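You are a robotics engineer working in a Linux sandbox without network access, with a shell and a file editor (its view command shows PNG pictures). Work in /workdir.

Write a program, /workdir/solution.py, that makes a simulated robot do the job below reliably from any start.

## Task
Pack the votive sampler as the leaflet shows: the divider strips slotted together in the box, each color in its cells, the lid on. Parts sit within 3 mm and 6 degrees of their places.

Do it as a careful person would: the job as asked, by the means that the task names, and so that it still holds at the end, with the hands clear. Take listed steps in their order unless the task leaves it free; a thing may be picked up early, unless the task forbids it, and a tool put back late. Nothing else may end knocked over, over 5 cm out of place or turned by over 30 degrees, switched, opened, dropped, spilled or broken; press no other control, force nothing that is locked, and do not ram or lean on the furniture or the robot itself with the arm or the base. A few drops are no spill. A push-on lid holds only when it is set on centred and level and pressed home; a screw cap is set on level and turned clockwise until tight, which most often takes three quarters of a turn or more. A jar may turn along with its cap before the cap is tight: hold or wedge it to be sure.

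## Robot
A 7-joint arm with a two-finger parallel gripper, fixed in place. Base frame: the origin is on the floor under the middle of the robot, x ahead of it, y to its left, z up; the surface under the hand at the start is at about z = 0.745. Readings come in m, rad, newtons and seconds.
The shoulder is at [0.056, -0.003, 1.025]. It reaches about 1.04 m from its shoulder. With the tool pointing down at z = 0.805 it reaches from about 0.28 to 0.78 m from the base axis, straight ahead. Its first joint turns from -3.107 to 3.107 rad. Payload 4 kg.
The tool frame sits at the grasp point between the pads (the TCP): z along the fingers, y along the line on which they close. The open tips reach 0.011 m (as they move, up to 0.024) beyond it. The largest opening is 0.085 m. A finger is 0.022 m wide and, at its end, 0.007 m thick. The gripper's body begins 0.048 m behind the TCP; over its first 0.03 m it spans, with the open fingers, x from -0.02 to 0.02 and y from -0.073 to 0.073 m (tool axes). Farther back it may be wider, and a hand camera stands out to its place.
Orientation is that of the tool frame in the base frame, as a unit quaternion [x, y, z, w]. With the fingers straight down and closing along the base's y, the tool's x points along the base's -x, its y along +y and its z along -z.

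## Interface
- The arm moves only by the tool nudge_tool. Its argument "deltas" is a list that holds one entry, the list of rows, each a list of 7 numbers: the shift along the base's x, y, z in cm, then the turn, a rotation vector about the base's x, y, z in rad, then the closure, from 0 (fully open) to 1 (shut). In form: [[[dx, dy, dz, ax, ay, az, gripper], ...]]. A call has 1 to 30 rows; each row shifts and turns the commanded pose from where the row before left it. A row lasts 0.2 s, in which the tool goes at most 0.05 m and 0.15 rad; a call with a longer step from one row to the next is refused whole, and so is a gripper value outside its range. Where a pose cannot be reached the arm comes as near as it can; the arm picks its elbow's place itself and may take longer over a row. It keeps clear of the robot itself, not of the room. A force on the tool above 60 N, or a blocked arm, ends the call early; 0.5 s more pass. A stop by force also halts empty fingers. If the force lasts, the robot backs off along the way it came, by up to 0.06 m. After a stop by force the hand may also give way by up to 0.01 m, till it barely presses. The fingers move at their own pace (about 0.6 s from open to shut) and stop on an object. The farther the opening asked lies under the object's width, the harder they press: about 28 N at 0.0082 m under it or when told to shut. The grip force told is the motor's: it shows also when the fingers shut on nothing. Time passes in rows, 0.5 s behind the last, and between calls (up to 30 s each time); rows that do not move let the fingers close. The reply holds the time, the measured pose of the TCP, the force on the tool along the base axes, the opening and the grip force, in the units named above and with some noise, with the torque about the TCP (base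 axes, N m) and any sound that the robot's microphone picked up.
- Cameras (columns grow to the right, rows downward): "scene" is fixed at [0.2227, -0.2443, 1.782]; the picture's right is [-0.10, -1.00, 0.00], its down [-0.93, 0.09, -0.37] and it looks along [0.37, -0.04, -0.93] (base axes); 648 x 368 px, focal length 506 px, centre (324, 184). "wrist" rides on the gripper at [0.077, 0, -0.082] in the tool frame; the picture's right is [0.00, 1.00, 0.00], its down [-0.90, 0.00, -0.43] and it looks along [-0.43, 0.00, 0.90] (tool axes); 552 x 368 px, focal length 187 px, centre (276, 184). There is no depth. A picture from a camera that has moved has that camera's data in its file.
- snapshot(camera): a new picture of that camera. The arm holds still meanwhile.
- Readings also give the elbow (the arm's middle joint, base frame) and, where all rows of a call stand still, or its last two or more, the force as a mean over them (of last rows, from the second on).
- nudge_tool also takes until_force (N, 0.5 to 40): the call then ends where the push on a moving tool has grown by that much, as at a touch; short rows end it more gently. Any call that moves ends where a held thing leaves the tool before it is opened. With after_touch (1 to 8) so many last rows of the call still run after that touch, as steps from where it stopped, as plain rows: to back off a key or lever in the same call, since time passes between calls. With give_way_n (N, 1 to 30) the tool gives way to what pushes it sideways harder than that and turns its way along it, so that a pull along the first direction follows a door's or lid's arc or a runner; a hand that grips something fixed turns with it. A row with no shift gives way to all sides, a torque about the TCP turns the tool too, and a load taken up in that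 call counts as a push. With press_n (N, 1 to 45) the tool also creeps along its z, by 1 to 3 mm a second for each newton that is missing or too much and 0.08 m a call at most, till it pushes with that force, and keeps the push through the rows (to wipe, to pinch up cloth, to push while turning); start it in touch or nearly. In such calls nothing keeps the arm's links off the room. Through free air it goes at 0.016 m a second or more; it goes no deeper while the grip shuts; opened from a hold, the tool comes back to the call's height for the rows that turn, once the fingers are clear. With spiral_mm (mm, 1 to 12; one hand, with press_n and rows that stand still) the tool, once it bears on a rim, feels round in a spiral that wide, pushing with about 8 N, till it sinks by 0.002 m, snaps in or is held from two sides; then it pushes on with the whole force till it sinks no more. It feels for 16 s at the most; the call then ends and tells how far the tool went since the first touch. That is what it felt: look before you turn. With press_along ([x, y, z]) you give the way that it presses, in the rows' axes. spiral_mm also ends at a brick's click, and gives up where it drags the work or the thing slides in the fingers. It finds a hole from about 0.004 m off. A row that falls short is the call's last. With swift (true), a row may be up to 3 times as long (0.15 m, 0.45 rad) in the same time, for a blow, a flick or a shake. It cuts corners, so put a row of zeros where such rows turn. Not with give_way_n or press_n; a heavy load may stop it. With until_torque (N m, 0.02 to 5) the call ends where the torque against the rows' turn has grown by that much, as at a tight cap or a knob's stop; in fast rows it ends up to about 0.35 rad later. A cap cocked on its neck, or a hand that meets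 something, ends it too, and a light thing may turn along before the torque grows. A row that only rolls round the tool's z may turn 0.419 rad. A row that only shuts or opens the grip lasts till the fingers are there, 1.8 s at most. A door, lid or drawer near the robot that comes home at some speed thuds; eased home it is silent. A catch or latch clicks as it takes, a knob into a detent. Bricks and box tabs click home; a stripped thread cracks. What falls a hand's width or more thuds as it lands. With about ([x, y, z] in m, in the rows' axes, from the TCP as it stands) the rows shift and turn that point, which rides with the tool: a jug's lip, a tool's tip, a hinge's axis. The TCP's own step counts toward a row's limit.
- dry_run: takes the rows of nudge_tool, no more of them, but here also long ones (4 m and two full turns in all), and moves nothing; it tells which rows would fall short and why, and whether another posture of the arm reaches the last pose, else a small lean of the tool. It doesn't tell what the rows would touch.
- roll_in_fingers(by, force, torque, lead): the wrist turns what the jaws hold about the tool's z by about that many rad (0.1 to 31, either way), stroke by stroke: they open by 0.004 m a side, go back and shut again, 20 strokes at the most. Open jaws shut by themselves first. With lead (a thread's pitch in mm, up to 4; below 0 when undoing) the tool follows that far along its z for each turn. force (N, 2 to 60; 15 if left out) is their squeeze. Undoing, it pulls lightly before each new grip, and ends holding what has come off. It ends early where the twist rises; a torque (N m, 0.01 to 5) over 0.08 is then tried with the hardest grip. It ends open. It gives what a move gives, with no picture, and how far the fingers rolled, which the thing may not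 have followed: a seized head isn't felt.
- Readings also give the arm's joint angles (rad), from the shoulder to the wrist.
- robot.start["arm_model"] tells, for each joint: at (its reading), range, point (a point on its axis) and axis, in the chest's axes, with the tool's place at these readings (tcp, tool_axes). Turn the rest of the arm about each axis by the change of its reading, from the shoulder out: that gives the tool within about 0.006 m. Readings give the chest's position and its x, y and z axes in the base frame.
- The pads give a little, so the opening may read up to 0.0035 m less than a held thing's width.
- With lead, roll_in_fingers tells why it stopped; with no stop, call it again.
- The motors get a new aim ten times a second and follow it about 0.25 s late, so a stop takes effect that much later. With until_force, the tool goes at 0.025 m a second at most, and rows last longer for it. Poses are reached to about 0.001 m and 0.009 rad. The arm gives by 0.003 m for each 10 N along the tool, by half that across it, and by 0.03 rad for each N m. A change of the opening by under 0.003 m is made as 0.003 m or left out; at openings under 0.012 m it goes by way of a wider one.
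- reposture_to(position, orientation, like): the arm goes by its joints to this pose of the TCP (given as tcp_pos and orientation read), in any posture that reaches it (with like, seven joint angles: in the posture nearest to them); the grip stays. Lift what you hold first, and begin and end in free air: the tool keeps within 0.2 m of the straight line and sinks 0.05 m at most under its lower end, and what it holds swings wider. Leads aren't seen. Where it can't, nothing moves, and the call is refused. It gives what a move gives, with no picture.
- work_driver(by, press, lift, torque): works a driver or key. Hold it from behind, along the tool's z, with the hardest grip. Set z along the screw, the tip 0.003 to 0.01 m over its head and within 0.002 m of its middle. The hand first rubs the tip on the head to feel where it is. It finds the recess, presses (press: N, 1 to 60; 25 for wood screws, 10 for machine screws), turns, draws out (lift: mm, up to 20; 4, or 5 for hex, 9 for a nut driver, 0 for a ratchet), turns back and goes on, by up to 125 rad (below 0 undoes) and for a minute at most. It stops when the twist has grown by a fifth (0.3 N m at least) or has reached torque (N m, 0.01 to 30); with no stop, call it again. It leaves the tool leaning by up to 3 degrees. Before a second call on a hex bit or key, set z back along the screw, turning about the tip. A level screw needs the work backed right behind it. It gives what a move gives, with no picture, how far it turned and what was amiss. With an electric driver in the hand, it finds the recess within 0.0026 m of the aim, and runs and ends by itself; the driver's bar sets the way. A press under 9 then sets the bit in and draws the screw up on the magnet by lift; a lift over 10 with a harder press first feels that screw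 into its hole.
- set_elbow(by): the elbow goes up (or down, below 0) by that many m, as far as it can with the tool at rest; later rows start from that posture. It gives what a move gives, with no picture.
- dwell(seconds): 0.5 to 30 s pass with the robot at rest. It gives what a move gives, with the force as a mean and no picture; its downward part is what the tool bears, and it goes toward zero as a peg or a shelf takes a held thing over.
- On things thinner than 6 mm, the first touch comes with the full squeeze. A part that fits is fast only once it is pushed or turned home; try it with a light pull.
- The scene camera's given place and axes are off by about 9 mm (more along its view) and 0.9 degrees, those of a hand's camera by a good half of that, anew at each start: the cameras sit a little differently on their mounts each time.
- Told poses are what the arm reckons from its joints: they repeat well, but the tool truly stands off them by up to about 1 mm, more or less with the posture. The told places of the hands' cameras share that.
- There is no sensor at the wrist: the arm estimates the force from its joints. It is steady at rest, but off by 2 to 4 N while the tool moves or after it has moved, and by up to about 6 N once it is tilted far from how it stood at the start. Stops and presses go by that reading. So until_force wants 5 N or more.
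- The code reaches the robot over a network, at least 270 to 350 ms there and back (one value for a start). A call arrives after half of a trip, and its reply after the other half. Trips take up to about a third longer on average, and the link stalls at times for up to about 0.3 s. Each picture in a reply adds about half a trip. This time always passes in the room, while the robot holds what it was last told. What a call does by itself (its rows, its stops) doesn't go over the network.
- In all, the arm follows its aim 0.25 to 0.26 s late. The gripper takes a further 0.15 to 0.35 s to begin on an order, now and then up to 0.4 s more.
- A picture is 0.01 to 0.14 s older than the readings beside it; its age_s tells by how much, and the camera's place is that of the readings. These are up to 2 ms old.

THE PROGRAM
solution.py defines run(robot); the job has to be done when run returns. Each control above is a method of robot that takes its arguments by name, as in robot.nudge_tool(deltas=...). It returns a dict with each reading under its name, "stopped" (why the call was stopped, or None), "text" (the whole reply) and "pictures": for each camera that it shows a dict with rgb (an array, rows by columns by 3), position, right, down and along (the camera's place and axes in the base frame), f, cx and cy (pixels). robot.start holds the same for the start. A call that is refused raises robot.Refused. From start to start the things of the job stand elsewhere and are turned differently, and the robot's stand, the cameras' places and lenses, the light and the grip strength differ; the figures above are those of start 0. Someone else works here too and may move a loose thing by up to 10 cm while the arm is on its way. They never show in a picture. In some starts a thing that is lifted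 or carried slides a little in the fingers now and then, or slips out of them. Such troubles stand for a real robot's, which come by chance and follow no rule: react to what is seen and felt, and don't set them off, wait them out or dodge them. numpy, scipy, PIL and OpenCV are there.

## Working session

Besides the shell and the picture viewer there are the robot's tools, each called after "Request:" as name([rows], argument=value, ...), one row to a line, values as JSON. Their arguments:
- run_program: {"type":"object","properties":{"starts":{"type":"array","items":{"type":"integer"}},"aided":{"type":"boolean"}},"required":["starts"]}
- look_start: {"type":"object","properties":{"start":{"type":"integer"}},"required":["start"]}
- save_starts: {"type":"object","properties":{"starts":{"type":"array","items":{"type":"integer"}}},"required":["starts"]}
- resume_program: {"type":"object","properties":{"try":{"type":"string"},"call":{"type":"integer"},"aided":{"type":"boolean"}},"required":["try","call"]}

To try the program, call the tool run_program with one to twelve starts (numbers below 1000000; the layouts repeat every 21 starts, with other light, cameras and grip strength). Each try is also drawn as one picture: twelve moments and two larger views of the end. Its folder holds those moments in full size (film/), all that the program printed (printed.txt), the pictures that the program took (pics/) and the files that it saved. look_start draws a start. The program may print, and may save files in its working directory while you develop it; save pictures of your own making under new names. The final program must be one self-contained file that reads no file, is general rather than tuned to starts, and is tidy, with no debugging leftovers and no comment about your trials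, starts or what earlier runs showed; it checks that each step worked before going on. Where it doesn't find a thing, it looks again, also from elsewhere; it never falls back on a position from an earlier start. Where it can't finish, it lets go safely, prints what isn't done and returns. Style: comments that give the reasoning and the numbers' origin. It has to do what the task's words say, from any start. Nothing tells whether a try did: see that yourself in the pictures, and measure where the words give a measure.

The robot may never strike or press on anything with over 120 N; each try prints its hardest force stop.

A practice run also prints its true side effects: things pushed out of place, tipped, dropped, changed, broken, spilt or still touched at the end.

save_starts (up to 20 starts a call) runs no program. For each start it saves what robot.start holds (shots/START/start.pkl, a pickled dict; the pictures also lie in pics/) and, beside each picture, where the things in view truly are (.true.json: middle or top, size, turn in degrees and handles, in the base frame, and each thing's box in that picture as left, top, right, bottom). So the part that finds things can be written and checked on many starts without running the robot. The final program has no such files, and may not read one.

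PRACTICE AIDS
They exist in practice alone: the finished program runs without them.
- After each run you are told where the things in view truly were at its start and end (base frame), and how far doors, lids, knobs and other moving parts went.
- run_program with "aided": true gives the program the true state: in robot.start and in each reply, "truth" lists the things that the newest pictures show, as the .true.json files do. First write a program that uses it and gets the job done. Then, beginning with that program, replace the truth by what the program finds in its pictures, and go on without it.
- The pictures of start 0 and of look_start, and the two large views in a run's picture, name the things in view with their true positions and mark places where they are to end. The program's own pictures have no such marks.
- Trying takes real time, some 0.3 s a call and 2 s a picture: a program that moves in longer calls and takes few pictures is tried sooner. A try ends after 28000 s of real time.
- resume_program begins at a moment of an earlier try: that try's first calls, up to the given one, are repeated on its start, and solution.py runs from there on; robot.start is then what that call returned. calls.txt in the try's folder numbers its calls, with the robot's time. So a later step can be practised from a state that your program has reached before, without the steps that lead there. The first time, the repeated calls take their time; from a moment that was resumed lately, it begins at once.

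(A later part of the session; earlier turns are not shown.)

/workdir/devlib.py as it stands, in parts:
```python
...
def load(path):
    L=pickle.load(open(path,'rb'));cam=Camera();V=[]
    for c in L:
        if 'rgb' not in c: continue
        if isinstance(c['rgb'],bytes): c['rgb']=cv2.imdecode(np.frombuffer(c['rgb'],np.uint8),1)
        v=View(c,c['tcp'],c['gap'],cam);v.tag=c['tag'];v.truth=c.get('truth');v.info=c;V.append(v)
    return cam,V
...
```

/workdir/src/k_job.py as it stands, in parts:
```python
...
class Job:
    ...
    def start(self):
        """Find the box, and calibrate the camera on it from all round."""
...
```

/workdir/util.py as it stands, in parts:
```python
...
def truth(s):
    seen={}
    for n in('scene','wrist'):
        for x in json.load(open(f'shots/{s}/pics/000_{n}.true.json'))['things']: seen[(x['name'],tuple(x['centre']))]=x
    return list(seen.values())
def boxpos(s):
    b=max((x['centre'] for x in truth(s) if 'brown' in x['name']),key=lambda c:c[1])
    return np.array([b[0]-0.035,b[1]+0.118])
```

```bash
cd /workdir && cat src/k_job.py; cat dev_tail.py
```

```text
# ----------------------------------------------------------------- the job

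CELLS = [(row, column) for row in range(3) for column in range(3)]
STRIP_TOP = FLOOR + STRIP_HIGH
SEATS = ([("brown", pose([x, 0, STRIP_TOP], turn("z", 90))) for x in (PITCH / 2, -PITCH / 2)]
         + [("white", pose([0, y, STRIP_TOP])) for y in (PITCH / 2, -PITCH / 2)])
CENTRED = 2.2 * MM              # of the 3 mm allowed, 0.8 mm is kept back for the error of the measurement


def need(condition, otherwise):
    if not condition:
        raise Retry(otherwise)


class Job:
    def __init__(self, robot):
        self.arm = Arm(robot)
        self.scene = None
        self.load = None            # while something is held: its points in the tool frame, as balls
        self.taken_at = None        # and the tool's pose and opening when it was taken
        self.seated = 0             # how many strips are in the box
        self.reviewed = False       # whether the full box has been looked over
        self.closed = False

    # ---- moving

    def travel(self, goal):
        """Go to a pose by the lowest way that is clear, so that whatever slips does not fall far."""
        arm, obstacles = self.arm, self.scene.obstacles()
        shape = hand_shape(round(arm.gap, 3))
        shape = shape if self.load is None else np.vstack([shape, self.load])
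        middle = pose(apply(self.scene.box, [-0.05, 0, 0]), hand(0, 10))
        best = (0.0, None)
        for z in min(arm.aim[2, 3], goal[2, 3]) + np.array([0, 10, 20, 30, 45, 60, 75, 90, 110, 130, 160]) * MM:
            ends = [at_height(T, max(z, T[2, 3])) for T in (arm.aim, goal)]
            for way in (ends, [ends[0], at_height(middle, z), ends[1]]):
                steps = [T for A, B in zip(way, way[1:]) for T in between(A, B, int(misfit(A, B)[0] / 0.015) + 8)]
                if best[0] < 12 * MM and all(reachable(T, 12 * MM) for T in steps):
                    best = max(best, (min(clearance(T, shape, obstacles) for T in steps), way), key=lambda b: b[0])
        need(best[1], "no clear way was found")
        for T in best[1] + [goal]:
            if misfit(arm.aim, T)[0] > MM or misfit(arm.aim, T)[1] > 1:
                arm.move(T, speed=0.22 if self.load is None else 0.15)
                self.check_hold()
                need(not arm.reply["stopped"], "the arm was stopped on its way")
        need(arm.settle(goal) if misfit(arm.tcp, goal)[0] > 0.7 * MM else True, "a pose was out of reach")

    def check_hold(self):
        if self.load is not None and self.arm.gap < 0.6 * self.taken_at[1]:
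            self.load = None
            raise Retry("it slipped out of the fingers")

    def take(self, grasp, width, points):
        """Come down on a thing and grip it; `points` outline it in the base frame."""
        arm = self.arm
        need(arm.move(grasp, speed=0.05, touch=10), "the fingers met something")
        # The pads give, so the opening may read up to 3.5 mm less than the width.
        need(max(width - 4 * MM, width / 2) < arm.grip(0) < width + 2.5 * MM, "the grip did not close on it")
        # It may slide or swing in the fingers, so it is given 18 mm more room all round.
        self.load = np.pad(apply(inv(arm.tcp), points), ((0, 0), (0, 1)), constant_values=18 * MM)
        self.taken_at = (arm.tcp, arm.gap)

    def lift(self, height):
        self.arm.move(shifted(self.arm.aim, height * UP), speed=0.06)
        self.check_hold()

    def lower(self, goal, touch):
        """Let the load down until it is at the goal or bears on something; tells how much too high it is."""
        self.arm.move(goal, speed=0.05, touch=touch)
        self.check_hold()
        return self.arm.tcp[2, 3] - goal[2, 3]

    def release(self, gap):
        self.arm.grip(gap)
        self.load = None
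        self.lift(40 * MM)

    # ---- looking

    def look_at(self, target, offsets):
        """A view of a point, between the open fingers, from the first of the offsets that the camera can take."""
        self.arm.grip(FULL_GAP)
        obstacles = self.scene.obstacles()
        for offset in np.asarray(offsets):
            eye = target + offset
            poses = [camera_at(eye, bearing(eye - SHOULDER) + swing, tilt)
                     for swing in range(-90, 91, 30) for tilt in range(-15, 60, 10)]
            # The clearest part of the picture lies 17 degrees from the fingers' direction.
            off_axis = [np.degrees(np.arccos(unit(-offset) @ T[:3, :3] @ turn("y", -17)[:, 2])) for T in poses]
            for k in np.argsort([angle + 0.5 * awkwardness(T) for angle, T in zip(off_axis, poses)]):
                if off_axis[k] < 25 and reachable(poses[k]) and clearance(poses[k], hand_shape(FULL_GAP), obstacles) > 12 * MM:
                    self.travel(poses[k])
                    return self.arm.look()
        raise Retry("there was no place to look from")

    def overview(self, box, spots):
        """Views from high over these spots of the box's frame. Shut fingers hide the least."""
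        self.arm.grip(0)
        for x, y in spots:
            for tilt in (25, 40, 10):
                goal = pose(apply(box, [x, y, 0.19]), hand(0, tilt))
                if reachable(goal):
                    self.arm.move(goal)
                    yield self.arm.look()
                    break

    def start(self):
        """Find the box, and calibrate the camera on it from all round."""
        arm = self.arm
        for view in self.overview(pose([0.56, 0, RIM_Z + 0.04]), [(-0.06, y) for y in (-0.1, -0.3, 0.1, 0.3)]):
            balance(arm.camera, [view])
            box = spot_box(view, view.eye, 0.3, 0.5)
            if box is not None:
                break
        need(box is not None, "the box was not found")
        views = [view, *self.overview(box, [(-0.06, -0.3), (-0.06, 0.25)])]
        arm.move(camera_at(box[:3, 3] + [-0.03, 0, 0.2], 0, 25))
        arm.grip(FULL_GAP)
        close = []
        for heading, tilt in ((0, 25), (100, 25), (100, 0), (0, 0), (-100, 0), (-100, 25)):
            arm.move(camera_at(box[:3, 3] + 0.152 * UP + turn("z", heading)[:, 0] * (-0.03 if tilt else 0.03), heading, tilt))
            close.append(arm.look())
        arm.move(camera_at(box[:3, 3] + [-0.03, 0, 0.2], 0, 25))
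        box = calibrate(close + views, box)
        need(box is not None, "the camera could not be calibrated")
        self.scene = Scene(views, box)
        for view in views:
            self.take_in(view)
        if not self.all_found():
            self.survey()
        # Each strip stands in a pair of blocks, 20 by 14 by 8 mm, that will stay behind.
        self.scene.rack = [cuboid(T @ pose([x, 0, 4 * MM - STRIP_HIGH]), np.array([10, 7, 4]) * MM)
                           for _, T in self.scene.strips for x in (-60 * MM, 60 * MM)]

    def take_in(self, view):
        """Note all that an overview shows."""
        scene = self.scene
        scene.notice(view)
        lid = find_lid(view, scene.site)
        scene.lid = scene.lid if lid is None else lid
        for colour, T in find_strips(view, scene.box) if self.seated < len(SEATS) else []:
            scene.strips = [old for old in scene.strips if misfit(old[1], T)[0] > 15 * MM] + [(colour, T)]

    def all_found(self):
        scene = self.scene
        return (len(scene.votives) + len(scene.packed) >= len(CELLS) and scene.lid is not None
                and len(scene.strips) + self.seated >= len(SEATS))

    def survey(self, thorough=False):
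        """Look over the table again from three places, and from more if `thorough` or while anything is missing."""
        scene, arm = self.scene, self.arm
        arm.move(at_height(arm.aim, max(arm.aim[2, 3], scene.box[2, 3] + 0.12)))
        spots = [(-0.06, 0), (-0.06, -0.3), (-0.06, 0.25),
                 (-0.2, 0.2), (-0.2, 0.45), (0.03, 0.35), (0.03, -0.15), (-0.2, -0.3), (-0.2, -0.05)]
        scene.strips = []
        for k, view in enumerate(self.overview(scene.box, spots)):
            if k == 0:
                self.track_box(view)
            self.take_in(view)
            if k >= 2 and not thorough and self.all_found():
                break

    def track_box(self, view):
        """Follow the box, which is loose; tells whether it is where it was, give or take a nudge."""
        scene = self.scene
        box, share = fit([view], scene.box, box_marks, LEVEL, (5, 3, 2, 2))
        if share < 0.6:
            rough = spot_box(view, scene.box[:3, 3], 0.15, 0.25)
            if rough is None:
                return False
            yaw = bearing(scene.box[:3, 0]) + wrap(bearing(rough[:3, 0]) - bearing(scene.box[:3, 0]), 90)
            box, share = fit([view], pose([*rough[:2, 3], scene.box[2, 3]], turn("z", yaw)), box_marks, LEVEL, (8, 4, 2, 2))
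            if share < 0.75:
                return False
        for votive in scene.packed.values():
            votive.pose = box @ inv(scene.box) @ votive.pose
        shift, scene.box = misfit(scene.box, box)[0], box
        return shift < 8 * MM

    # ---- strips

    def place_strip(self, colour, seat):
        arm, scene = self.arm, self.scene
        choice = [T for c, T in scene.strips if c == colour]
        need(choice, f"no {colour} strip was found")
        held = self.take_strip(min(choice, key=lambda T: misfit(T, scene.box)[0]))

        def tool(T):
            return scene.box @ T @ inv(held)

        for _ in range(4):
            # Over the mat, the end under the camera shows best. It may have slid in the fingers.
            self.travel(tool(seat @ pose([18 * MM, 0, 30 * MM - FLOOR])))
            view = arm.look()
            if not self.track_box(view):
                self.survey()
                continue
            held = held @ pose([strip_end(view, arm.tcp @ held, 1, 8 * MM) or 0, 0, 0])
            # The bevels on its corners, the slots and the guides catch it from 2 mm off.
            arm.settle(tool(seat @ pose([0, 0, 28 * MM - FLOOR])))
            high = self.lower(tool(shifted(seat, -4 * MM * UP)), touch=10) - 4 * MM
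            # If it has slid down, it is home with the hand higher; its far end tells.
            if high < 2.5 * MM or strip_end(arm.look(), scene.box @ seat, -1, 1.5 * MM) is not None:
                break
            held = self.level_strip(held)
        else:
            raise Retry("the strip does not go in")
        self.release(15 * MM)
        need(self.strip_sits(colour, seat), f"the {colour} strip does not sit in its place")

    def strip_sits(self, colour, seat):
        """Look at a strip's place from aslant, where standing too high shows as a shift to the side."""
        scene = self.scene
        place = scene.box @ seat
        offsets = sorted((apply(place, [-0.02, y, 0.15]) - place[:3, 3] for y in (-0.06, 0.06)), key=lambda offset: offset[0])
        view = self.look_at(place[:3, 3], offsets + [(-0.05, 0.05, 0.17)])
        self.track_box(view)
        place = scene.box @ seat
        seen, share = fit([view], place, partial(divider_marks, colour), (0, 5 * MM, 0, 0, 0, 0.05), (3, 2), place[:3, :3])
        return share > 0.6 and misfit(seen, place)[0] < 2 * MM and misfit(seen, place)[1] < 2

    def take_strip(self, strip):
        """Take a standing strip; tells its pose in the hand."""
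        arm, scene = self.arm, self.scene
        view = self.look_at(strip[:3, 3], [(-0.02, 0, 0.17), (-0.06, 0, 0.17)])
        scene.notice(view)
        found, share = fit([view], strip, strip_marks, LEVEL, (5, 3, 2))
        need(share > 0.45, "the strip was moved")
        found = pose(found[:3, 3], turn("z", wrap(bearing(found[:3, 0]), 180)))
        plan = plan_strip(found, scene.obstacles(strip))
        need(plan, "the strip cannot be gripped")
        grasp, gap = plan
        arm.grip(gap)
        self.travel(shifted(grasp, HOVER))
        self.take(grasp, STRIP_THICK, apply(found, [(x, 0, -STRIP_HIGH) for x in np.linspace(-1, 1, 15) * STRIP_HALF]))
        scene.strips = [other for other in scene.strips if other[1] is not strip]
        # The pads turn it into their plane.
        held = pose((inv(arm.tcp) @ found)[:3, 3] * [1, 0, 1], hand(0, hand_angles(arm.tcp)[1]).T)
        self.lift(20 * MM)
        return held

    def level_strip(self, held):
        """Press the held strip on the rim, across a corner of the box: that sets it
        level in the fingers and tells its height there."""
        arm, box = self.arm, self.scene.box
        arm.move(at_height(arm.aim, (box @ pose([0, 0, 50 * MM]) @ inv(held))[2, 3]), speed=0.05)
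        across = box @ pose([-28 * MM, 28 * MM, STRIP_HIGH], turn("z", 45))
        self.travel(shifted(across, 25 * MM * UP) @ inv(held))
        self.lower(shifted(across, -12 * MM * UP) @ inv(held), touch=12)
        held = inv(arm.tcp) @ at_height(arm.tcp @ held, across[2, 3])
        self.lift(25 * MM)
        return held

    # ---- votives

    def fill(self, cell):
        """Bring a votive of the cell's colour into it, or else to a free spot from where it can go there."""
        scene, colour = self.scene, LEAFLET[cell[0]][cell[1]]
        # A votive that has fallen into the box is in the way and is dealt with first.
        choice = ([v for v in scene.votives if scene.in_box(v.middle)]
                  or [v for v in scene.votives if v.colour == colour])
        need(choice, f"no {colour} votive was found")
        # A far votive needs a tilted hand, for which there is most room early on.
        choice.sort(key=lambda v: (plan_into_cell(scene, v, cell) is None, v.lying, -np.linalg.norm(v.middle - SHOULDER)))
        votive = self.inspect(choice[0])
        direct = plan_into_cell(scene, votive, cell) if votive.colour == colour else None
        # One that is just off the middle of its cell is left alone if the fingers find no room.
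        if not self.accept(votive, CENTRED if direct else 3 * MM):
            transfer = direct or plan_aside(scene, votive)
            need(transfer, f"a {votive.colour} votive cannot be gripped")
            self.accept(self.carry(votive, transfer, cell if direct else None), CENTRED)

    def accept(self, votive, within):
        """Count a votive as packed if it stands in a cell of its colour, this near to the middle."""
        scene = self.scene
        for cell in CELLS:
            off = votive.middle - scene.cell_pose(cell)[:3, 3]
            if (LEAFLET[cell[0]][cell[1]] == votive.colour and np.hypot(*off[:2]) < within
                    and abs(off[2]) < 4 * MM and lean(votive.pose[:3, 2]) < 5):
                scene.votives = [v for v in scene.votives if v is not votive]
                scene.packed[cell] = votive
                return True
        return False

    def inspect(self, rough):
        """Measure a votive in two close views, and see which end has the wick."""
        scene = self.scene
        back = turn("z", bearing(rough.middle - SHOULDER))
        first = self.look_at(rough.middle, [back @ [x, 0, 0.17] for x in (-0.02, -0.06, 0.03, -0.1, -0.14)])
        if scene.in_box(rough.middle):
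            self.track_box(first)
        scene.notice(first)
        near = [v for v in scene.votives if v.colour == rough.colour and np.linalg.norm(v.middle - rough.middle) < 30 * MM]
        need(near, "the votive was moved")
        rough = near[0]
        if rough.lying:
            ends = sorted((side * unit(rough.pose[:3, 2] * [1, 1, 0]) for side in (1, -1)), key=lambda d: d @ back[:, 0])
            offsets = [far * end + high * UP for far, high in ((0.12, 0.13), (0.11, 0.16)) for end in ends]
        else:
            offsets = [back @ [x, y, 0.16] for x in (-0.03, -0.08, 0.02, -0.13) for y in (0.06, -0.06)]
        second = self.look_at(rough.middle, offsets)
        votive, share = fit_votive([first, second], rough.colour, rough.middle, scene.rests_at(rough.middle))
        need(share > 0.55, "the votive was moved")
        scene.votives = [v for v in scene.votives if v is not rough] + [votive]
        return votive

    def carry(self, votive, transfer, cell):
        """Take a votive to the transfer's goal, which may be a cell; tells where it then is."""
        arm, scene = self.arm, self.scene
        self.approach(transfer, votive.pose, votive.marks, "the votive was moved")
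        self.take(transfer.grasp, HOLD_GAP, apply(votive.pose, VOTIVE))
        held = inv(arm.tcp) @ transfer.grasp @ transfer.held
        scene.votives = [v for v in scene.votives if v is not votive]
        self.lift(45 * MM if votive.in_cell else 15 * MM)
        goal, above = transfer.goal, (25 * MM - FLOOR if cell else 30 * MM) * UP
        self.travel(shifted(goal, above) @ inv(held))
        for _ in range(3):
            view, box = arm.look(), scene.box
            if cell:
                need(self.track_box(view), "the box was moved")
                goal = scene.box @ inv(box) @ goal
            before, held = held, self.votive_in_hand(view, votive.colour, held)
            if misfit(before, held)[0] < 5 * MM and misfit(before, held)[1] < 4:
                break
            arm.settle(shifted(goal, above) @ inv(held))
        tool = shifted(goal, -(5 if cell else 3) * MM * UP) @ inv(held)
        if cell:
            tips = apply(tool, hand_shape(HOLD_GAP)[:, :3])[:, 2].min()
            tool = shifted(tool, max(0, scene.box[2, 3] + 1.5 * MM - tips) * UP)
        arm.settle(at_height(tool, arm.aim[2, 3] - 8 * MM))
        high = self.lower(tool, touch=7)
        need(high < 9 * MM or not cell, "the votive met something on its way down")
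        self.release(RELEASE_GAP)
        arm.grip(FULL_GAP)
        view = arm.look()
        if cell:
            self.track_box(view)
            goal = scene.cell_pose(cell)
        placed = Votive(votive.colour, goal, in_cell=cell is not None)
        placed.pose, share = fit([view], goal, placed.marks, (10 * MM, 10 * MM, 0, 0, 0, 0.2 * placed.lying), (6, 3, 2))
        need(share > 0.55, "the votive did not stay where it was put")
        scene.votives.append(placed)
        return placed

    def approach(self, transfer, T, marks, otherwise):
        """Hover over a grasp and take a last look, as things may be moved while the arm is on its way."""
        self.arm.grip(transfer.gap)
        self.travel(shifted(transfer.grasp, HOVER))
        seen, share = fit([self.arm.look()], T, marks, (5 * MM, 5 * MM, 0, 0, 0, 0), (5, 3, 2))
        need(share > 0.5 and misfit(seen, T)[0] < 3 * MM, otherwise)

    def votive_in_hand(self, view, colour, held):
        """Where a held votive has slid to. One view hardly tells a swing between the
        pads from a shift, so a swing is believed only where it fits clearly better."""
        tcp, marks = self.arm.tcp, Votive(colour, None).marks
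        fits = [fit([view], tcp @ held, marks, (2 * MM, MM, 12 * MM, 0, swing, 0), (18, 10, 5, 3, 2), tcp[:3, :3])
                for swing in (0, 0.15)]
        seen, share = fits[int(fits[1][1] > fits[0][1] + 0.1)]
        need(share > 0.5, "the votive is not seen in the hand")
        return inv(tcp) @ seen

    def check_votives(self):
        """Look at all the packed votives once more: a later one may have nudged an earlier."""
        scene = self.scene
        views = [self.look_at(scene.box[:3, 3], [(x, y, 0.19) for x in (-0.01, -0.05)]) for y in (0.03, -0.03)]
        self.track_box(views[1])
        packed, scene.packed = scene.packed, {}
        for votive in packed.values():
            votive.pose, share = fit(views, votive.pose, votive.marks, (5 * MM, 5 * MM, 0, 0, 0, 0), (4, 2, 2))
            if share < 0.5 or not self.accept(votive, CENTRED):
                scene.votives.append(votive)
        self.reviewed = True

    # ---- lid

    def close_box(self):
        arm, scene = self.arm, self.scene
        if self.measure_lid():
            return
        transfer = plan_lid(scene)
        need(transfer, "the lid cannot be gripped")
        self.approach(transfer, scene.lid, lid_marks, "the lid was moved")
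        skirt = [LID_HALF * (out + s * along) - LID_HIGH * UP for out, along in SIDES for s in np.linspace(-1, 1, 12)]
        self.take(transfer.grasp, 2 * KNOB_R, apply(scene.lid, skirt))
        self.lift(70 * MM if scene.in_box(scene.lid[:3, 3], LID_HALF) else 15 * MM)
        held, goal, scene.lid = transfer.held, transfer.goal, None
        # Its skirt clears the wicks from 56 mm over its seat, and meets the rim at 30 mm.
        self.travel(shifted(goal, 70 * MM * UP) @ inv(held))
        for height in (70 * MM, 40 * MM):
            arm.settle(shifted(goal, height * UP) @ inv(held))
            seen, share = fit([arm.look()], arm.tcp @ held, lid_marks, (6 * MM, 3 * MM, 10 * MM, 0.05, 0.15, 0.05),
                              (16, 8, 4, 2, 2), arm.tcp[:3, :3])
            need(share > 0.6, "the lid is not seen in the hand")
            held = inv(arm.tcp) @ seen
        arm.settle(shifted(goal, 35 * MM * UP) @ inv(held))
        home = shifted(goal, -10 * MM * UP) @ inv(held)
        need(self.lower(home, touch=10) < 25 * MM, "the lid does not go over the rim")
        self.lower(home, touch=20)
        self.release(40 * MM)
        scene.lid = goal
        need(self.measure_lid(), "the lid does not sit on the box")

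    def measure_lid(self):
        """Measure the lid in two close views; tells whether it is on the box as it should be."""
        scene = self.scene
        need(scene.lid is not None, "the lid was not found")
        back = turn("z", bearing(scene.lid[:3, 3] - SHOULDER))
        views = [self.look_at(scene.lid[:3, 3], [back @ [x, y, 0.19] for x in (-0.03, -0.07, -0.11, -0.15)]) for y in (0.04, -0.04)]
        lid = find_lid(views[1], scene.site)
        need(lid is not None, "the lid was moved")
        scene.lid, share = fit(views, lid, lid_marks, LOOSE, (3, 2, 2))
        need(share > 0.6, "the lid was moved")
        # Only over the rim can it sink this low here. It may have drawn the loose box along by the rim's chamfer.
        off = inv(scene.box @ pose(LID_SEAT)) @ scene.lid
        self.closed = np.hypot(*off[:2, 3]) < 10 * MM and abs(off[2, 3]) < 2.5 * MM and lean(off[:3, 2]) < 2
        return self.closed

    # ---- the whole

    def let_go(self):
        """Put back what is held, or else set it down where it is, and get clear."""
        arm = self.arm
        with suppress(Retry):
            if self.load is not None:
                self.travel(shifted(self.taken_at[0], HOVER))
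        with suppress(Retry):
            if self.load is not None:
                # A tapered votive can also be squeezed upward in the fingers.
                self.lower(at_height(arm.aim, self.taken_at[0][2, 3] - 30 * MM), touch=7)
        self.release(min(arm.gap + 10 * MM, FULL_GAP))

    def step(self, again):
        """Do the next thing on the leaflet; `again` if the last attempt at it failed."""
        if self.scene is None:
            self.start()
        elif self.seated < len(SEATS):
            if not (again and self.strip_sits(*SEATS[self.seated])):
                self.place_strip(*SEATS[self.seated])
            self.seated += 1
        elif len(self.scene.packed) < len(CELLS):
            self.fill(next(cell for cell in CELLS if cell not in self.scene.packed))
        elif not self.reviewed:
            self.check_votives()
        else:
            self.close_box()

    def pack(self):
        """Work through the leaflet; tells what stood in the way, if anything."""
        failures, trouble = 0, "the steps kept undoing each other"
        for _ in range(50):
            try:
                if self.scene is not None:
                    self.arm.untwist(apply(self.scene.box, [-0.08, 0, 0.22]))
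                    if failures:
                        self.survey(thorough=failures > 1)
                self.step(again=failures > 0)
                failures = 0
            except (Retry, self.arm.robot.Refused) as why:
                failures, trouble = failures + 1, why
                self.let_go()
            if self.closed or failures > 5:
                break
        self.lift(60 * MM)
        return trouble


def run(robot):
    job = Job(robot)
    trouble = job.pack()
    if job.closed:
        print("The sampler is packed.")
    else:
        votives = len(job.scene.packed) if job.scene else 0
        print(f"Not done, as {trouble}: {len(SEATS) - job.seated} strips, "
              f"{len(CELLS) - votives} votives and the lid are not in their places.")

# ---- dev hooks
import pickle as _pk, sys as _sys, traceback as _tb, time as _tm
import warnings;warnings.filterwarnings('ignore',message='Gimbal')
np.set_printoptions(precision=4, suppress=True, linewidth=250)
_L=[];_f=[None];_depth=[0]
def _w(*a):
    if _f[0] is None:_f[0]=open('dev.log','w')
    print('  '*_depth[0]+' '.join(map(str,a)),file=_f[0],flush=True)
def _s(x):
    if isinstance(x,np.ndarray) and x.shape==(4,4):
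        if x[2,2]<-0.3: return 'H[%.1f %.1f %.1f|%.1f %.1f %.1f]'%(*x[:3,3]*1e3,*hand_angles(x))
        return 'T[%.1f %.1f %.1f|%.1f %.1f %.1f]'%(*x[:3,3]*1e3,*Rotation.from_matrix(x[:3,:3]).as_euler('ZYX',degrees=True))
    if isinstance(x,(float,np.floating)):return '%.4g'%x
    if isinstance(x,(list,tuple)):return '('+','.join(_s(k) for k in x[:12])+')'
    if isinstance(x,View):return 'v%d'%getattr(x,'n',-1)
    if isinstance(x,(Arm,Job)):return ''
    if hasattr(x,'colour') and hasattr(x,'pose'):return x.colour+_s(x.pose)
    if isinstance(x,Transfer):return 'grasp'+_s(x.grasp)+' gap %.0f to'%(x.gap*1e3)+_s(x.goal@inv(x.held))
    if isinstance(x,Site):return ''
    if callable(x):return getattr(x,'__name__','f')
    return ' '.join(str(x).split())[:90]
class _R:
    def __init__(s,r):s.r=r;s.start=r.start;s.Refused=r.Refused;s.n=0;_R.me=s
    def __getattr__(s,k):
        def f(**a):
            s.n+=1;o=getattr(s.r,k)(**a);s.last=o
            if k!='snapshot':
                T=pose(o['tcp_pos'],Rotation.from_quat(o['orientation']).as_matrix())
                snd=[l for l in o['text'].splitlines() if any(w in l.lower() for w in ('sound','heard','thud','click'))]
                _w('#%d'%s.n,k[:5],len(a['deltas'][0]) if 'deltas' in a else '',a.get('until_force',''),'t=%.1f'%o['time'],_s(T),'F',np.round(o['wrist_force'],1),'M',np.round(o['wrist_torque'],2),'gap %.1f'%(o['finger_gap']*1e3),o['gripper_force'],'J',np.degrees(o['joint angles']).round().astype(int).tolist(),'STOP '+str(o['stopped']) if o['stopped'] else '',*snd)
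            return o
        return f
_QUIET=('all_found','check_hold','overview','lift','track_box','take_in','look_at','travel','release','accept','step','pack','approach','votive_in_hand')
_look=Arm.look
def _lk(s):
    v=_look(s);o=s.robot.last;c=dict(o['pictures']['wrist']);v.n=len(_L)
    c['rgb']=cv2.imencode('.png',np.asarray(c['rgb'],np.uint8))[1].tobytes()
    c.update(tag=_sys._getframe(1).f_code.co_name,tcp=s.tcp,gap=s.gap,truth=o.get('truth'),call=s.robot.n,mount=s.camera.mount,gains=s.camera.gains);_L.append(c)
    _w('#%d'%s.robot.n,'look v%d'%v.n,c['tag']);return v
Arm.look=_lk
def _wrap(f,pre):
    def g(*a,**k):
        if not pre and _sys._getframe(1).f_code.co_name in('find_votives','fit_votive','find_strips','find_lid'):return f(*a,**k)
        if pre:_w('>',f.__name__,*map(_s,a),*['%s=%s'%(n,_s(x)) for n,x in k.items()]);_depth[0]+=1
        try:o=f(*a,**k)
        except BaseException as e:
            _w('!',f.__name__,repr(e));(print(f.__name__,_R.me.n,e) if _depth[0]==1 else 0);raise
        finally:_depth[0]-=pre
        if o is not None or not pre:_w('<',f.__name__,*([] if pre else map(_s,a[:3])),'=',_s(o))
        return o
    g.__name__=f.__name__
    return g
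for _n in 'calibrate spot_box find_strips find_lid fit_votive strip_end fit'.split():
    if _n in globals():globals()[_n]=_wrap(globals()[_n],0)
for _c in Job.__mro__[:-1]:
    for _n,_g in list(vars(_c).items()):
        if callable(_g) and _n[0]!='_' and _n not in globals().get('_QUIET',()):setattr(_c,_n,_wrap(_g,1))
_mv=Arm.move
def _move(s,*w,**k):
    _w('move',_s(w[-1]));return _mv(s,*w,**k)
Arm.move=_move
_run=run
def run(robot):
    try:_run(_R(robot))
    except BaseException:
        _w(_tb.format_exc());print(_tb.format_exc()[-600:])
    finally:_pk.dump(_L,open('log.pkl','wb'))
```

```bash
cd /workdir && cat iksim.py && cat t25.py && cat t14.py && cat devlib.py && cat at.sh lg.sh sh.py && ls runs | tail -30
```

```text
from t25 import *
M=pickle.load(open('shots/0/start.pkl','rb'))['arm_model']
AT=np.array(M['at']);PT=np.array(M['point'])+[0,0,1.025];AX=unit(np.array(M['axis']));RG=np.array(M['range'])
T0=pose(np.array(M['tcp'])+[0,0,1.025],Rotation.from_matrix(np.array(M['tool_axes']).T).as_matrix())
def fk(q):
    T=np.eye(4);P=[];A=[]
    for k in range(7):
        P.append(apply(T,PT[k]));A.append(T[:3,:3]@AX[k])
        R=Rotation.from_rotvec(AX[k]*(q[k]-AT[k])).as_matrix();T=T@pose(PT[k]-R@PT[k],R)
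    T=T@T0;P=np.array(P);A=np.array(A)
    return T,np.vstack([np.cross(A,T[:3,3]-P).T,A.T]),P
def ik(q,G,lam=0.02,rw=1,null=0,rest=None,it=6):
    q=q.copy()
    for _ in range(it):
        T,J,P=fk(q);e=np.r_[G[:3,3]-T[:3,3],rw*Rotation.from_matrix(G[:3,:3]@T[:3,:3].T).as_rotvec()];J=J*np.r_[1,1,1,rw,rw,rw][:,None]
        Jp=J.T@np.linalg.inv(J@J.T+lam**2*np.eye(6));dq=Jp@e
        if null:dq+=(np.eye(7)-np.linalg.pinv(J)@J)@(null*(rest-q))
        q=np.clip(q+dq,RG[:,0],RG[:,1])
    return q
def follow(q,A,B,n,**k):
    for G in between(A,B,n):q=ik(q,G,**k)
    return q
if __name__=='__main__':
    R=list(rows(sys.argv[1]))
    for (n0,_,A,_,J0),(n,k,B,a,J) in zip(R,R[1:]):
        if np.abs(J-J0)[[2,4]].max()>12 and n<int(sys.argv[2]):
            q=follow(np.radians(J0),A,B,2*k)
            print(n,k,a.round().astype(int),'b%.0f s%.0f'%wrist(B),J0[[0,2,4,5]],'->',J[[0,2,4,5]],np.degrees(q).round().astype(int)[[0,2,4,5]])
from devlib import *
import re
def wrist(T):
    arm = T[:3, 3] - WRIST_TO_TCP * T[:3, 2] - SHOULDER
    d = np.linalg.norm(arm)
    along = (UPPER_ARM ** 2 - FOREARM ** 2 + d * d) / (2 * d)
    elbow = along * arm / d + np.sqrt(max(0,UPPER_ARM ** 2 - along ** 2)) * unit(UP - arm[2] * arm / d ** 2)
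    f=unit(arm-elbow);l=unit(np.cross(UP,arm));n=np.cross(l,f)
    R=np.column_stack([n,l,f]).T@T[:3,:3]
    return np.degrees(np.arctan2(R[0,2],R[2,2])),np.degrees(np.arcsin(R[1,2]))
def rows(run):
    for l in open(glob.glob('runs/'+run+'/dev.log')[0]):
        m=re.search(r'#(\d+) nudge (\d+).*H\[(.*?)\|(.*?)\].* J (\[.*?\])',l)
        if m:
            p=np.array(m[3].split(),float)/1e3;a=np.array(m[4].split(),float)
            yield int(m[1]),int(m[2]),pose(p,hand(*a)),a,np.array(eval(m[5]))
if __name__=='__main__':
    last=None
    for n,k,T,a,J in rows(sys.argv[1]):
        if int(sys.argv[2])<=n<=int(sys.argv[3]) and (last is None or np.abs(J-last)[[2,4,5]].max()>int(sys.argv[4])):
            print(n,k,(T[:3,3]*1e3).round().astype(int),a.round().astype(int),'bend %.0f side %.0f'%wrist(T),J);last=J
from devlib import *
import util
# planner check on all layouts from the truth
cam,V,b=calibrated(1);b0=b.copy()
for s in range(20):
    T=util.truth(s);bp=util.boxpos(s);b=pose([*bp,.788])
    sc=Scene(V[:3],b0);sh=b@inv(b0)
    sc.box=b;sc.site=Site.__new__(Site);st=Site(V[:3],b0)
    sc.site.__dict__.update(st.__dict__);sc.site.frame=sh@st.frame;sc.site.board_z=.754;sc.site.table_z=.745
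    sc.site.fixed=[(lambda f:lambda p:f(apply(inv(sh),p)))(f) for f in st.fixed]
    for t in T:
        if 'votive' in t['name']:
            c=np.array(t['centre'])-[0,0,.001]
            R=np.eye(3) if t['tilt']<45 else turn('ZY',[0 if c[0]>bp[0] else 180,88])
            if t['tilt']>45:c[2]=.7657
            if 5<t['tilt']<45:R=turn('y',-15)
            sc.votives.append(Votive(t['name'].split()[0],pose(c,R)))
        if 'lid' in t['name']: sc.lid=pose(np.array(t['centre'])+.02*UP,turn('z',t['yaw']))
    strips=[('x',pose([bp[0]+.035,bp[1]-.118-.033*k,.782])) for k in range(4)]
    sc.rack=[cuboid(T@pose([x,0,4*MM-STRIP_HIGH]),np.array([10,7,4])*MM) for _,T in strips for x in(-.06,.06)]
    S=strips[3][1];cl=clearance(S@pose(R=hand(0,6))@pose([0,0,-.002]),hand_shape(.018),sc.obstacles()[2:])
    out=[];t0=time.time()
    for cell in CELLS:
        col=LEAFLET[cell[0]][cell[1]]
        ch=[v for v in sc.votives if v.colour==col]
        if not ch: out.append('?');continue
        ch.sort(key=lambda v:(plan_into_cell(sc,v,cell) is None,v.lying,-np.linalg.norm(v.middle-SHOULDER)));v=ch[0];o=''
        for k in range(4):
            p=plan_into_cell(sc,v,cell)
            if p: o+='%d'%round(hand_angles(p.grasp)[1])+('' if p.gap>.055 else 'n');v.pose=sc.cell_pose(cell);sc.votives.remove(v);sc.packed[cell]=v;break
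            p=plan_aside(sc,v)
            if not p:o+='FAIL';break
            o+='[%d>%d%s]'%(round(hand_angles(p.grasp)[1]),round(hand_angles(p.goal@inv(p.held))[1]),'L' if lean(p.goal[:3,2])>45 else '');v.pose=p.goal
        out.append(o)
    print(s,'strip4 clear %.0f'%(cl*1e3),sc.lid is not None,' '.join(out),'%.0fs'%(time.time()-t0))
import pickle,glob,sys,time
exec(''.join(open(f).read() for f in sorted(glob.glob('/workdir/src/*.py'))))
np.set_printoptions(precision=4,suppress=True,linewidth=200)
def load(path):
    L=pickle.load(open(path,'rb'));cam=Camera();V=[]
    for c in L:
        if 'rgb' not in c: continue
        if isinstance(c['rgb'],bytes): c['rgb']=cv2.imdecode(np.frombuffer(c['rgb'],np.uint8),1)
        v=View(c,c['tcp'],c['gap'],cam);v.tag=c['tag'];v.truth=c.get('truth');v.info=c;V.append(v)
    return cam,V
def calibrated(s):
    cam,V=load(f'runs/005_start{s}/log.pkl')
    balance(cam,V[:1]);b=spot_box(V[0]);B=[v for v in V if v.tag=='box']
    b=calibrate(B+V[:3],b)
    for v in V:v.cache.clear()
    return cam,V,b
def save(name,ims,cols):
    H=max(i.shape[0] for i in ims);W=max(i.shape[1] for i in ims)
    ims=[cv2.copyMakeBorder(np.clip(i,0,255).astype(np.uint8),0,H-i.shape[0],0,W-i.shape[1],0) for i in ims]
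    while len(ims)%cols: ims.append(np.zeros_like(ims[0]))
    cv2.imwrite(name,np.vstack([np.hstack(ims[i:i+cols]) for i in range(0,len(ims),cols)])[:,:,::-1])
def draw(view,T,marks,zoom=3,crop=None,im=None):
    if im is None: im=cv2.resize(np.clip(view.rgb*1.3,0,255).astype(np.uint8),None,fx=zoom,fy=zoom,interpolation=cv2.INTER_CUBIC)
    P=[]
    for m in marks:
        e=m.errors(T)
        for p,q,k in zip(m.found,view.project(apply(T,m.points)),e):
            cv2.circle(im,tuple(((p+.5)*zoom*16).astype(int)),16,(255,255,0) if abs(k)<1 else (255,0,0),-1,shift=4);P.append(q)
            cv2.circle(im,tuple(((q+.5)*zoom*16).astype(int)),8,(0,0,255),-1,shift=4)
    if crop:
        c=(np.mean(P,0) if P else view.project(T[:3,3]))*zoom
        im=cv2.getRectSubPix(im,(crop,crop),tuple(np.round(c)))
    return im
def loadrun(path):
    cam,V=load(glob.glob(path+'*/log.pkl')[0] if not path.endswith('pkl') else path)
    cam.mount=V[-1].info['mount'];cam.gains=V[-1].info['gains']
    return cam,V
def tr(v,name): return [t for t in v.truth if name in t['name']]
#!/bin/bash
# at.sh RUN call before after
f=$(ls /workdir/runs/$1*/dev.log | head -1); n=$(grep -n "#$2 " $f | head -1 | cut -d: -f1)
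sed -n "$((n-$3)),$((n+$4))p" $f | sed -E 's/^ +//; s/ M \[.*\] gap/ gap/; s/ t=[0-9.]+//; s/nudge //; s/STOP.*/STOP/' | grep -v '^move' | cut -c1-${W:-160}
#!/bin/bash
# compact log: lg.sh RUN [from] [to]
grep -n -v -E '^\s*(move|#[0-9]+ nudge)' /workdir/runs/$1*/dev.log | sed -E 's/: +/: /' | awk -F: -v a=${2:-0} -v b=${3:-99999} '$1>=a && $1<=b' | cut -c1-170
from devlib import *
cam,V=loadrun('runs/'+sys.argv[1])
ids=[int(x) for x in sys.argv[2].split(',')]
z=float(sys.argv[3]) if len(sys.argv)>3 else 1
box=[int(x) for x in sys.argv[4].split(',')] if len(sys.argv)>4 else [0,0,552,368]
ims=[]
for i in ids:
    im=cv2.resize(np.clip(V[i].raw*cam.gains*1.25,0,255).astype(np.uint8)[box[1]:box[3],box[0]:box[2]],None,fx=z,fy=z,interpolation=cv2.INTER_CUBIC)
    cv2.putText(im,'%d %s'%(i,V[i].tag),(3,14),0,.5,(255,255,0));ims.append(im)
save('pics/a.png',ims,max(1,min(len(ims),1700//ims[0].shape[1])))
008_start2
008_start3
009_start4
009_start5
009_start6
009_start7
009_start8
009_start9
010_start10
010_start5
010_start6
010_start7
010_start8
010_start9
011_start9
012_start10
012_start11
012_start12
012_start13
012_start14
012_start9
013_start13
014_start12
014_start13
014_start15
014_start16
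014_start17
014_start18
014_start19
015_start16
```

```bash
cd /workdir && python - <<'E'
import pickle,numpy as np,glob
np.set_printoptions(precision=4,suppress=True,linewidth=200)
f=sorted(glob.glob('shots/*/start.pkl'))
print(len(f))
s=pickle.load(open('shots/0/start.pkl','rb'))
print(s.keys())
print(s['arm_model'])
E
```

```text
20
dict_keys(['stopped', 'text', 'time', 'tcp_pos', 'orientation', 'wrist_force', 'wrist_torque', 'finger_gap', 'gripper_force', 'joint angles', 'elbow', 'chest position', 'chest axes', 'pictures', 'arm_model'])
{'at': [-0.98751, 0.36093, 0.01553, 1.49505, -0.00576, 1.28561, -2.13873], 'range': [[-3.05433, 3.05433], [-2.19911, 2.19911], [-3.05433, 3.05433], [0.03491, 2.53073], [-3.05433, 3.05433], [-2.04204, 2.04204], [-3.05433, 3.05433]], 'point': [[0.06, 0.0, -0.1284], [0.0555, -0.003, 0.0], [0.0911, -0.0685, 0.1968], [0.1374, -0.127, 0.3936], [0.2502, -0.2923, 0.335], [0.3049, -0.378, 0.3052], [0.3051, -0.3779, 0.1377]], 'axis': [[0.0, 0.0, 1.0], [0.8347, 0.5507, 0.0], [-0.1944, 0.2947, -0.9356], [0.8426, 0.5385, -0.0055], [-0.5155, 0.8095, 0.2812], [0.8435, 0.5371, 0.0], [0.0, 0.0001, 1.0]], 'slides': [False, False, False, False, False, False, False], 'tcp': [0.3051, -0.3779, -0.0043], 'tool_axes': [[-1.0, 0.001, 0.0], [0.001, 1.0, -0.0001], [0.0, -0.0001, -1.0]]}
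```

```bash
cd /workdir && cat util.py && python - <<'E'
import pickle,numpy as np,glob,util
np.set_printoptions(precision=4,suppress=True,linewidth=200)
for s in range(20):
    d=pickle.load(open(f'shots/{s}/start.pkl','rb'))
    print(s,d['chest position'],np.round(d['tcp_pos'],3),np.round(np.degrees(d['joint angles'])),np.round(util.boxpos(s),3))
print(util.truth(1)[:3])
E
```

```text
import pickle,json,glob,numpy as np,cv2
def cam_of(f):
    j=json.load(open(f[:-4]+'.json')); j={k:np.array(v) if isinstance(v,list) else v for k,v in j.items()}
    j['rgb']=cv2.imread(f)[:,:,::-1].copy(); return j
def proj(c,P):
    d=np.asarray(P)-c['position']; z=d@c['along']
    return np.stack([c['cx']+c['f']*(d@c['right'])/z,c['cy']+c['f']*(d@c['down'])/z],-1)
def ray(c,u,v):
    return c['along']+c['right']*(u-c['cx'])/c['f']+c['down']*(v-c['cy'])/c['f']
def tri(obs):
    A=np.zeros((3,3));b=np.zeros(3)
    for c,(u,v) in obs:
        r=ray(c,u,v);r/=np.linalg.norm(r);M=np.eye(3)-np.outer(r,r);A+=M;b+=M@c['position']
    return np.linalg.solve(A,b)
def start(s): return pickle.load(open(f'shots/{s}/start.pkl','rb'))
def truth(s):
    seen={}
    for n in('scene','wrist'):
        for x in json.load(open(f'shots/{s}/pics/000_{n}.true.json'))['things']: seen[(x['name'],tuple(x['centre']))]=x
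    return list(seen.values())
def boxpos(s):
    b=max((x['centre'] for x in truth(s) if 'brown' in x['name']),key=lambda c:c[1])
    return np.array([b[0]-0.035,b[1]+0.118])
0 [0.0003, 0.0002, 1.0249] [ 0.305 -0.378  1.02 ] [ -57.   21.    1.   86.   -0.   74. -122.] [ 0.58 -0.26]
1 [0.0001, 0.0, 1.0248] [ 0.452 -0.302  1.066] [ -23.   26.   25.   70.  -11.   85. -134.] [ 0.58 -0.11]
2 [0.0001, 0.0, 1.0247] [ 0.392 -0.24   1.102] [ -19.   13.   23.   81.   -5.   86. -138.] [ 0.63 -0.16]
3 [0.0, 0.0001, 1.0247] [ 0.296 -0.351  1.096] [ -40.   15.   23.   80.   -6.   86. -118.] [ 0.63 -0.21]
4 [-0.0002, -0.0001, 1.0247] [ 0.477 -0.261  1.04 ] [ -13.   27.   32.   75.  -14.   81. -136.] [ 0.58 -0.16]
5 [0.0, -0.0001, 1.0248] [0.456 0.06  1.06 ] [-35.  24. -64.  88.  21.  82. 150.] [ 0.58 -0.11]
6 [0.0001, 0.0, 1.0248] [ 0.364 -0.281  1.022] [ -36.   16.    9.   92.   -2.   72. -135.] [ 0.58 -0.21]
7 [0.0, 0.0001, 1.025] [ 0.268 -0.374  1.001] [ -61.   19.   -0.   92.    0.   69. -119.] [ 0.58 -0.21]
8 [0.0001, 0.0, 1.0247] [0.434 0.152 1.062] [-20.  23. -62.  87.  21.  82. 138.] [0.58 0.09]
9 [0.0002, -0.0001, 1.0247] [ 0.374 -0.309  1.076] [ -29.   18.   22.   80.   -7.   83. -129.] [ 0.58 -0.11]
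10 [-0.0001, 0.0, 1.0248] [0.441 0.241 1.053] [ 14.  22. -27.  80.  10.  80. 139.] [ 0.63 -0.16]
11 [-0.0, 0.0001, 1.0247] [ 0.438 -0.322  1.059] [ -30.   26.   17.   71.   -8.   84. -133.] [ 0.58 -0.11]
12 [0.0002, 0.0, 1.0248] [ 0.37  -0.343  1.056] [ -34.   21.   21.   79.   -8.   81. -125.] [ 0.58 -0.26]
13 [-0.0001, -0.0001, 1.0248] [ 0.418 -0.347  1.079] [ -35.   26.   16.   67.   -7.   88. -130.] [ 0.63 -0.16]
14 [0.0001, -0.0001, 1.0249] [0.501 0.191 1.02 ] [  1.  30. -38.  78.  18.  78. 142.] [ 0.58 -0.11]
15 [0.0001, 0.0002, 1.0248] [0.455 0.064 1.074] [-34.  23. -64.  86.  21.  84. 150.] [ 0.63 -0.11]
16 [0.0001, 0.0001, 1.0248] [0.431 0.159 1.088] [-19.  23. -63.  83.  20.  86. 137.] [ 0.63 -0.16]
17 [0.0001, -0.0001, 1.0248] [ 0.347 -0.351  1.027] [ -50.   21.    2.   84.   -1.   75. -129.] [ 0.58 -0.16]
18 [-0.0001, 0.0001, 1.0249] [0.399 0.291 1.023] [ 32.  21. -12.  86.   5.  74. 135.] [ 0.63 -0.06]
19 [-0.0001, -0.0001, 1.0248] [ 0.325 -0.325  1.002] [ -50.   17.    1.   94.   -0.   69. -129.] [ 0.63 -0.16]
[{'name': 'brown divider strip', 'centre': [0.615, -0.228, 0.768], 'size': [0.146, 0.003, 0.028], 'yaw': 0.0, 'tilt': 0, 'foot_top_z': [0.754, 0.782], 'box': [301, 177, 308, 234]}, {'name': 'white divider strip', 'centre': [0.615, -0.261, 0.768], 'size': [0.146, 0.003, 0.028], 'yaw': 0.0, 'tilt': 0, 'foot_top_z': [0.754, 0.782], 'box': [289, 177, 293, 234]}, {'name': 'brown divider strip', 'centre': [0.615, -0.294, 0.768], 'size': [0.146, 0.003, 0.028], 'yaw': 0.0, 'tilt': 0, 'foot_top_z': [0.754, 0.782], 'box': [276, 177, 278, 234]}]
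```

```bash
cd /workdir && python t25.py 014_start16 0 9999 25 | head -70
```

```text
1 2 [ 431  159 1088] [180   0   0] bend 83 side 0 [-19  23 -63  83  20  86 137]
2 26 [ 499 -101 1017] [ 0 25  0] bend 38 side 8 [-38   7 -21 111  -8  39  22]
11 2 [ 561 -160  834] [ 0 25  0] bend 10 side 10 [-37  35 -19 113   6  10  17]
13 13 [ 638 -224  834] [100  25   0] bend 94 side 19 [-42  75 -53  34  28  95 116]
17 13 [ 578 -160  858] [0 0 0] bend 57 side 0 [-32  45 -25  81  20  59   2]
19 13 [ 634 -113  858] [-100    0    0] bend 62 side -0 [-11  47   1  71  -1  62 -89]
23 13 [ 560 -159  882] [ 0 25  0] bend 19 side 9 [-51  34 -39 110  34  22  -9]
30 6 [ 665 -277  818] [0 3 0] bend 65 side 1 [-37  62 -32  53  30  69  11]
43 14 [ 579 -183  824] [11 35  0] bend 1 side 24 [-59  46 -39 113  24   3  23]
47 8 [ 599 -317  852] [-31  15   0] bend 40 side -0 [-35  44  -9  82  10  40  -7]
50 6 [ 663 -343  818] [0 3 0] bend 71 side 2 [-35  65 -16  42  14  72  25]
64 15 [ 529 -183  823] [10 35  0] bend -4 side 25 [-64  43 -39 121  -2  -2  50]
72 3 [ 569 -159  977] [ 0 25  0] bend 35 side 9 [-40  21 -23 101   0  35  20]
80 7 [428 291 976] [ 0 25  0] bend 41 side -19 [ 32  18 -24 107  37  48 -78]
87 6 [ 528 -182  824] [10 35  0] bend -4 side 24 [-63  42 -38 122  21  -2  26]
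90 8 [ 598 -286  852] [-28  15   0] bend 38 side 0 [-32  42  -6  85   6  38  -5]
93 6 [ 664 -310  818] [0 3 0] bend 68 side 1 [-33  62 -14  48  12  69  22]
115 17 [ 599 -348  853] [-33  15   0] bend 42 side 0 [-36  45  -5  78   5  42  -3]
120 6 [ 663 -376  817] [0 3 0] bend 77 side 1 [-36  68 -12  33  10  77  29]
132 7 [ 628 -185  787] [0 3 0] bend 50 side 1 [-25  52 -12  75  12  50  11]
139 14 [699 -13 841] [-2 25  0] bend 21 side 0 [-4 42 -5 92  8 21 -7]
143 16 [731 -37 863] [94 -5  0] bend 77 side -5 [ -9  62 -28  42  30  80  84]
168 7 [691 -91 840] [-8 25  0] bend 21 side 0 [-16  43 -13  92  23  23 -19]
171 16 [ 720 -120  863] [87 -5  0] bend 77 side -5 [-19  63 -38  43  39  82  80]
193 10 [627  44 841] [ 4 25  0] bend 12 side -1 [-10  37 -21 106  48  18 -43]
198 16 [661  22 862] [100  -5   0] bend 65 side -5 [-18  61 -57  65  53  79  67]
209 9 [ 678 -210  893] [-45   0   0] bend 78 side 0 [-29  58 -32  46  27  81 -38]
220 9 [609 -23 840] [-2 25  0] bend 11 side -0 [-21  37 -27 109  58  19 -52]
225 16 [643 -46 862] [94 -5  0] bend 62 side -5 [-28  61 -62  70  57  80  62]
247 11 [585 198 840] [21 25  0] bend 12 side -0 [ -6  42 -40 107  68  28 -60]
251 16 [626 187 862] [116  -5   0] bend 64 side -5 [ -5  65 -68  67  62  84  62]
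274 4 [ 630 -160 1007] [-45   0   0] bend 85 side -0 [-34  48 -48  52  34  90 -47]
277 2 [ 549 -160 1007] [-18  35   0] bend 21 side -0 [ -4  11  17 114 -11  21  10]
278 10 [395 -47 839] [-76  15   0] bend 27 side -15 [ 44  30  52 129 -19  28 -57]
283 23 [ 408 -121  853] [84 -5  0] bend 37 side -5 [-21  24  -8 118  14  38  87]
288 13 [ 428 -104  829] [-15   0   0] bend 35 side 0 [ -5  29  16 117 -13  36  14]
294 8 [ 629 -210  900] [-45   0   0] bend 71 side 0 [ -9  48  25  62 -19  73 -13]
306 11 [807 166 828] [12 25  0] bend 38 side -0 [ 16  57   9  60 -12  38   7]
309 4 [764 177 784] [14 55  0] bend -33 side -0 [  8  58  -9 100  -6 -33  12]
313 5 [851 178 808] [ 5 32  0] bend 31 side -5 [ 21  63  17  56 -16  32  -1]
320 9 [588 141 819] [ 0 30  0] bend -0 side -10 [ 33  37  17 116 -17   0  -4]
334 6 [624 120 844] [ 12 -15   0] bend 87 side -0 [15 59  7 50 -6 87  3]
347 14 [593 139 836] [-19  65   3] bend -51 side -47 [ 71  63  45 128 -38 -35 -36]
349 14 [606 140 829] [  0 -23   0] bend 97 side 5 [ 14  65   9  41 -12  97  -8]
358 8 [ 569 -160  978] [ 0 25  0] bend 35 side 10 [-20  20   4 102 -19  37  37]
360 8 [ 569 -460  977] [ 0 25  0] bend 61 side 19 [-48  44   5  59 -26  64  61]
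362 14 [569  91 978] [ 0 25  0] bend 33 side -6 [ 22  17  12 105   3  33 -15]
365 4 [544 126 837] [15 25  0] bend 6 side -0 [ 14  30   0 120   1   6  -1]
369 6 [623 120 845] [ 12 -15   0] bend 86 side -0 [13 58  2 50 -1 86  1]
379 13 [592 140 837] [-20  65   4] bend -51 side -47 [ 71  63  45 128 -38 -35 -36]
381 14 [606 140 830] [  0 -24   0] bend 97 side 5 [ 14  65   8  41 -11  97  -8]
389 8 [ 568 -159  978] [ 0 25  0] bend 35 side 10 [-20  19   4 102 -19  37  36]
391 8 [ 568 -460  977] [ 0 25  0] bend 60 side 19 [-49  43   4  60 -26  63  61]
393 14 [568  92 978] [ 0 25  0] bend 33 side -6 [ 23  17  11 106   4  33 -15]
403 7 [ 429 -459  978] [ 0 25  0] bend 55 side 22 [-74  34 -19  80 -13  55  65]
408 9 [543 125 838] [15 25  0] bend 5 side 0 [ 14  30   0 120   1   5   0]
414 6 [623 122 845] [ 12 -15   0] bend 86 side 0 [12 58  1 51 -1 86  1]
423 14 [589 145 829] [-15  59   2] bend -43 side -41 [ 72  61  51 128 -20 -29 -48]
424 13 [607 140 830] [  1 -24   0] bend 98 side 5 [ 11  66  -2  40  -3  97 -12]
431 8 [ 568 -160  978] [ 0 25  1] bend 35 side 10 [-29  20  -7 102 -13  36  32]
439 7 [428 289 977] [ 0 25  0] bend 40 side -19 [ 43  16  -9 108  31  45 -72]
443 13 [ 661 -309  976] [ 0 25  0] bend 50 side 13 [-45  41 -23  69   4  51  28]
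450 9 [544 128 835] [15 25  0] bend 5 side 0 [ 13  30  -2 120   9   5  -8]
456 6 [623 123 845] [ 13 -15   0] bend 86 side 0 [10 59 -5 50  4 86 -2]
465 14 [590 142 832] [-16  57   3] bend -39 side -39 [ 73  61  54 128 -10 -26 -57]
466 13 [606 143 830] [  2 -23   0] bend 97 side 4 [ 10  66  -9  41   3  97 -13]
473 8 [ 570 -158  978] [ 0 25  0] bend 36 side 9 [-33  21 -14 101  -6  36  26]
481 7 [428 290 977] [ 0 25  0] bend 40 side -19 [ 39  16 -15 107  34  46 -74]
487 7 [ 429 -460  977] [ 0 25  0] bend 56 side 22 [-85  39 -40  79   5  55  53]
492 9 [542 127 836] [14 25  0] bend 5 side -1 [ 13  30  -2 120  16   5 -16]
```

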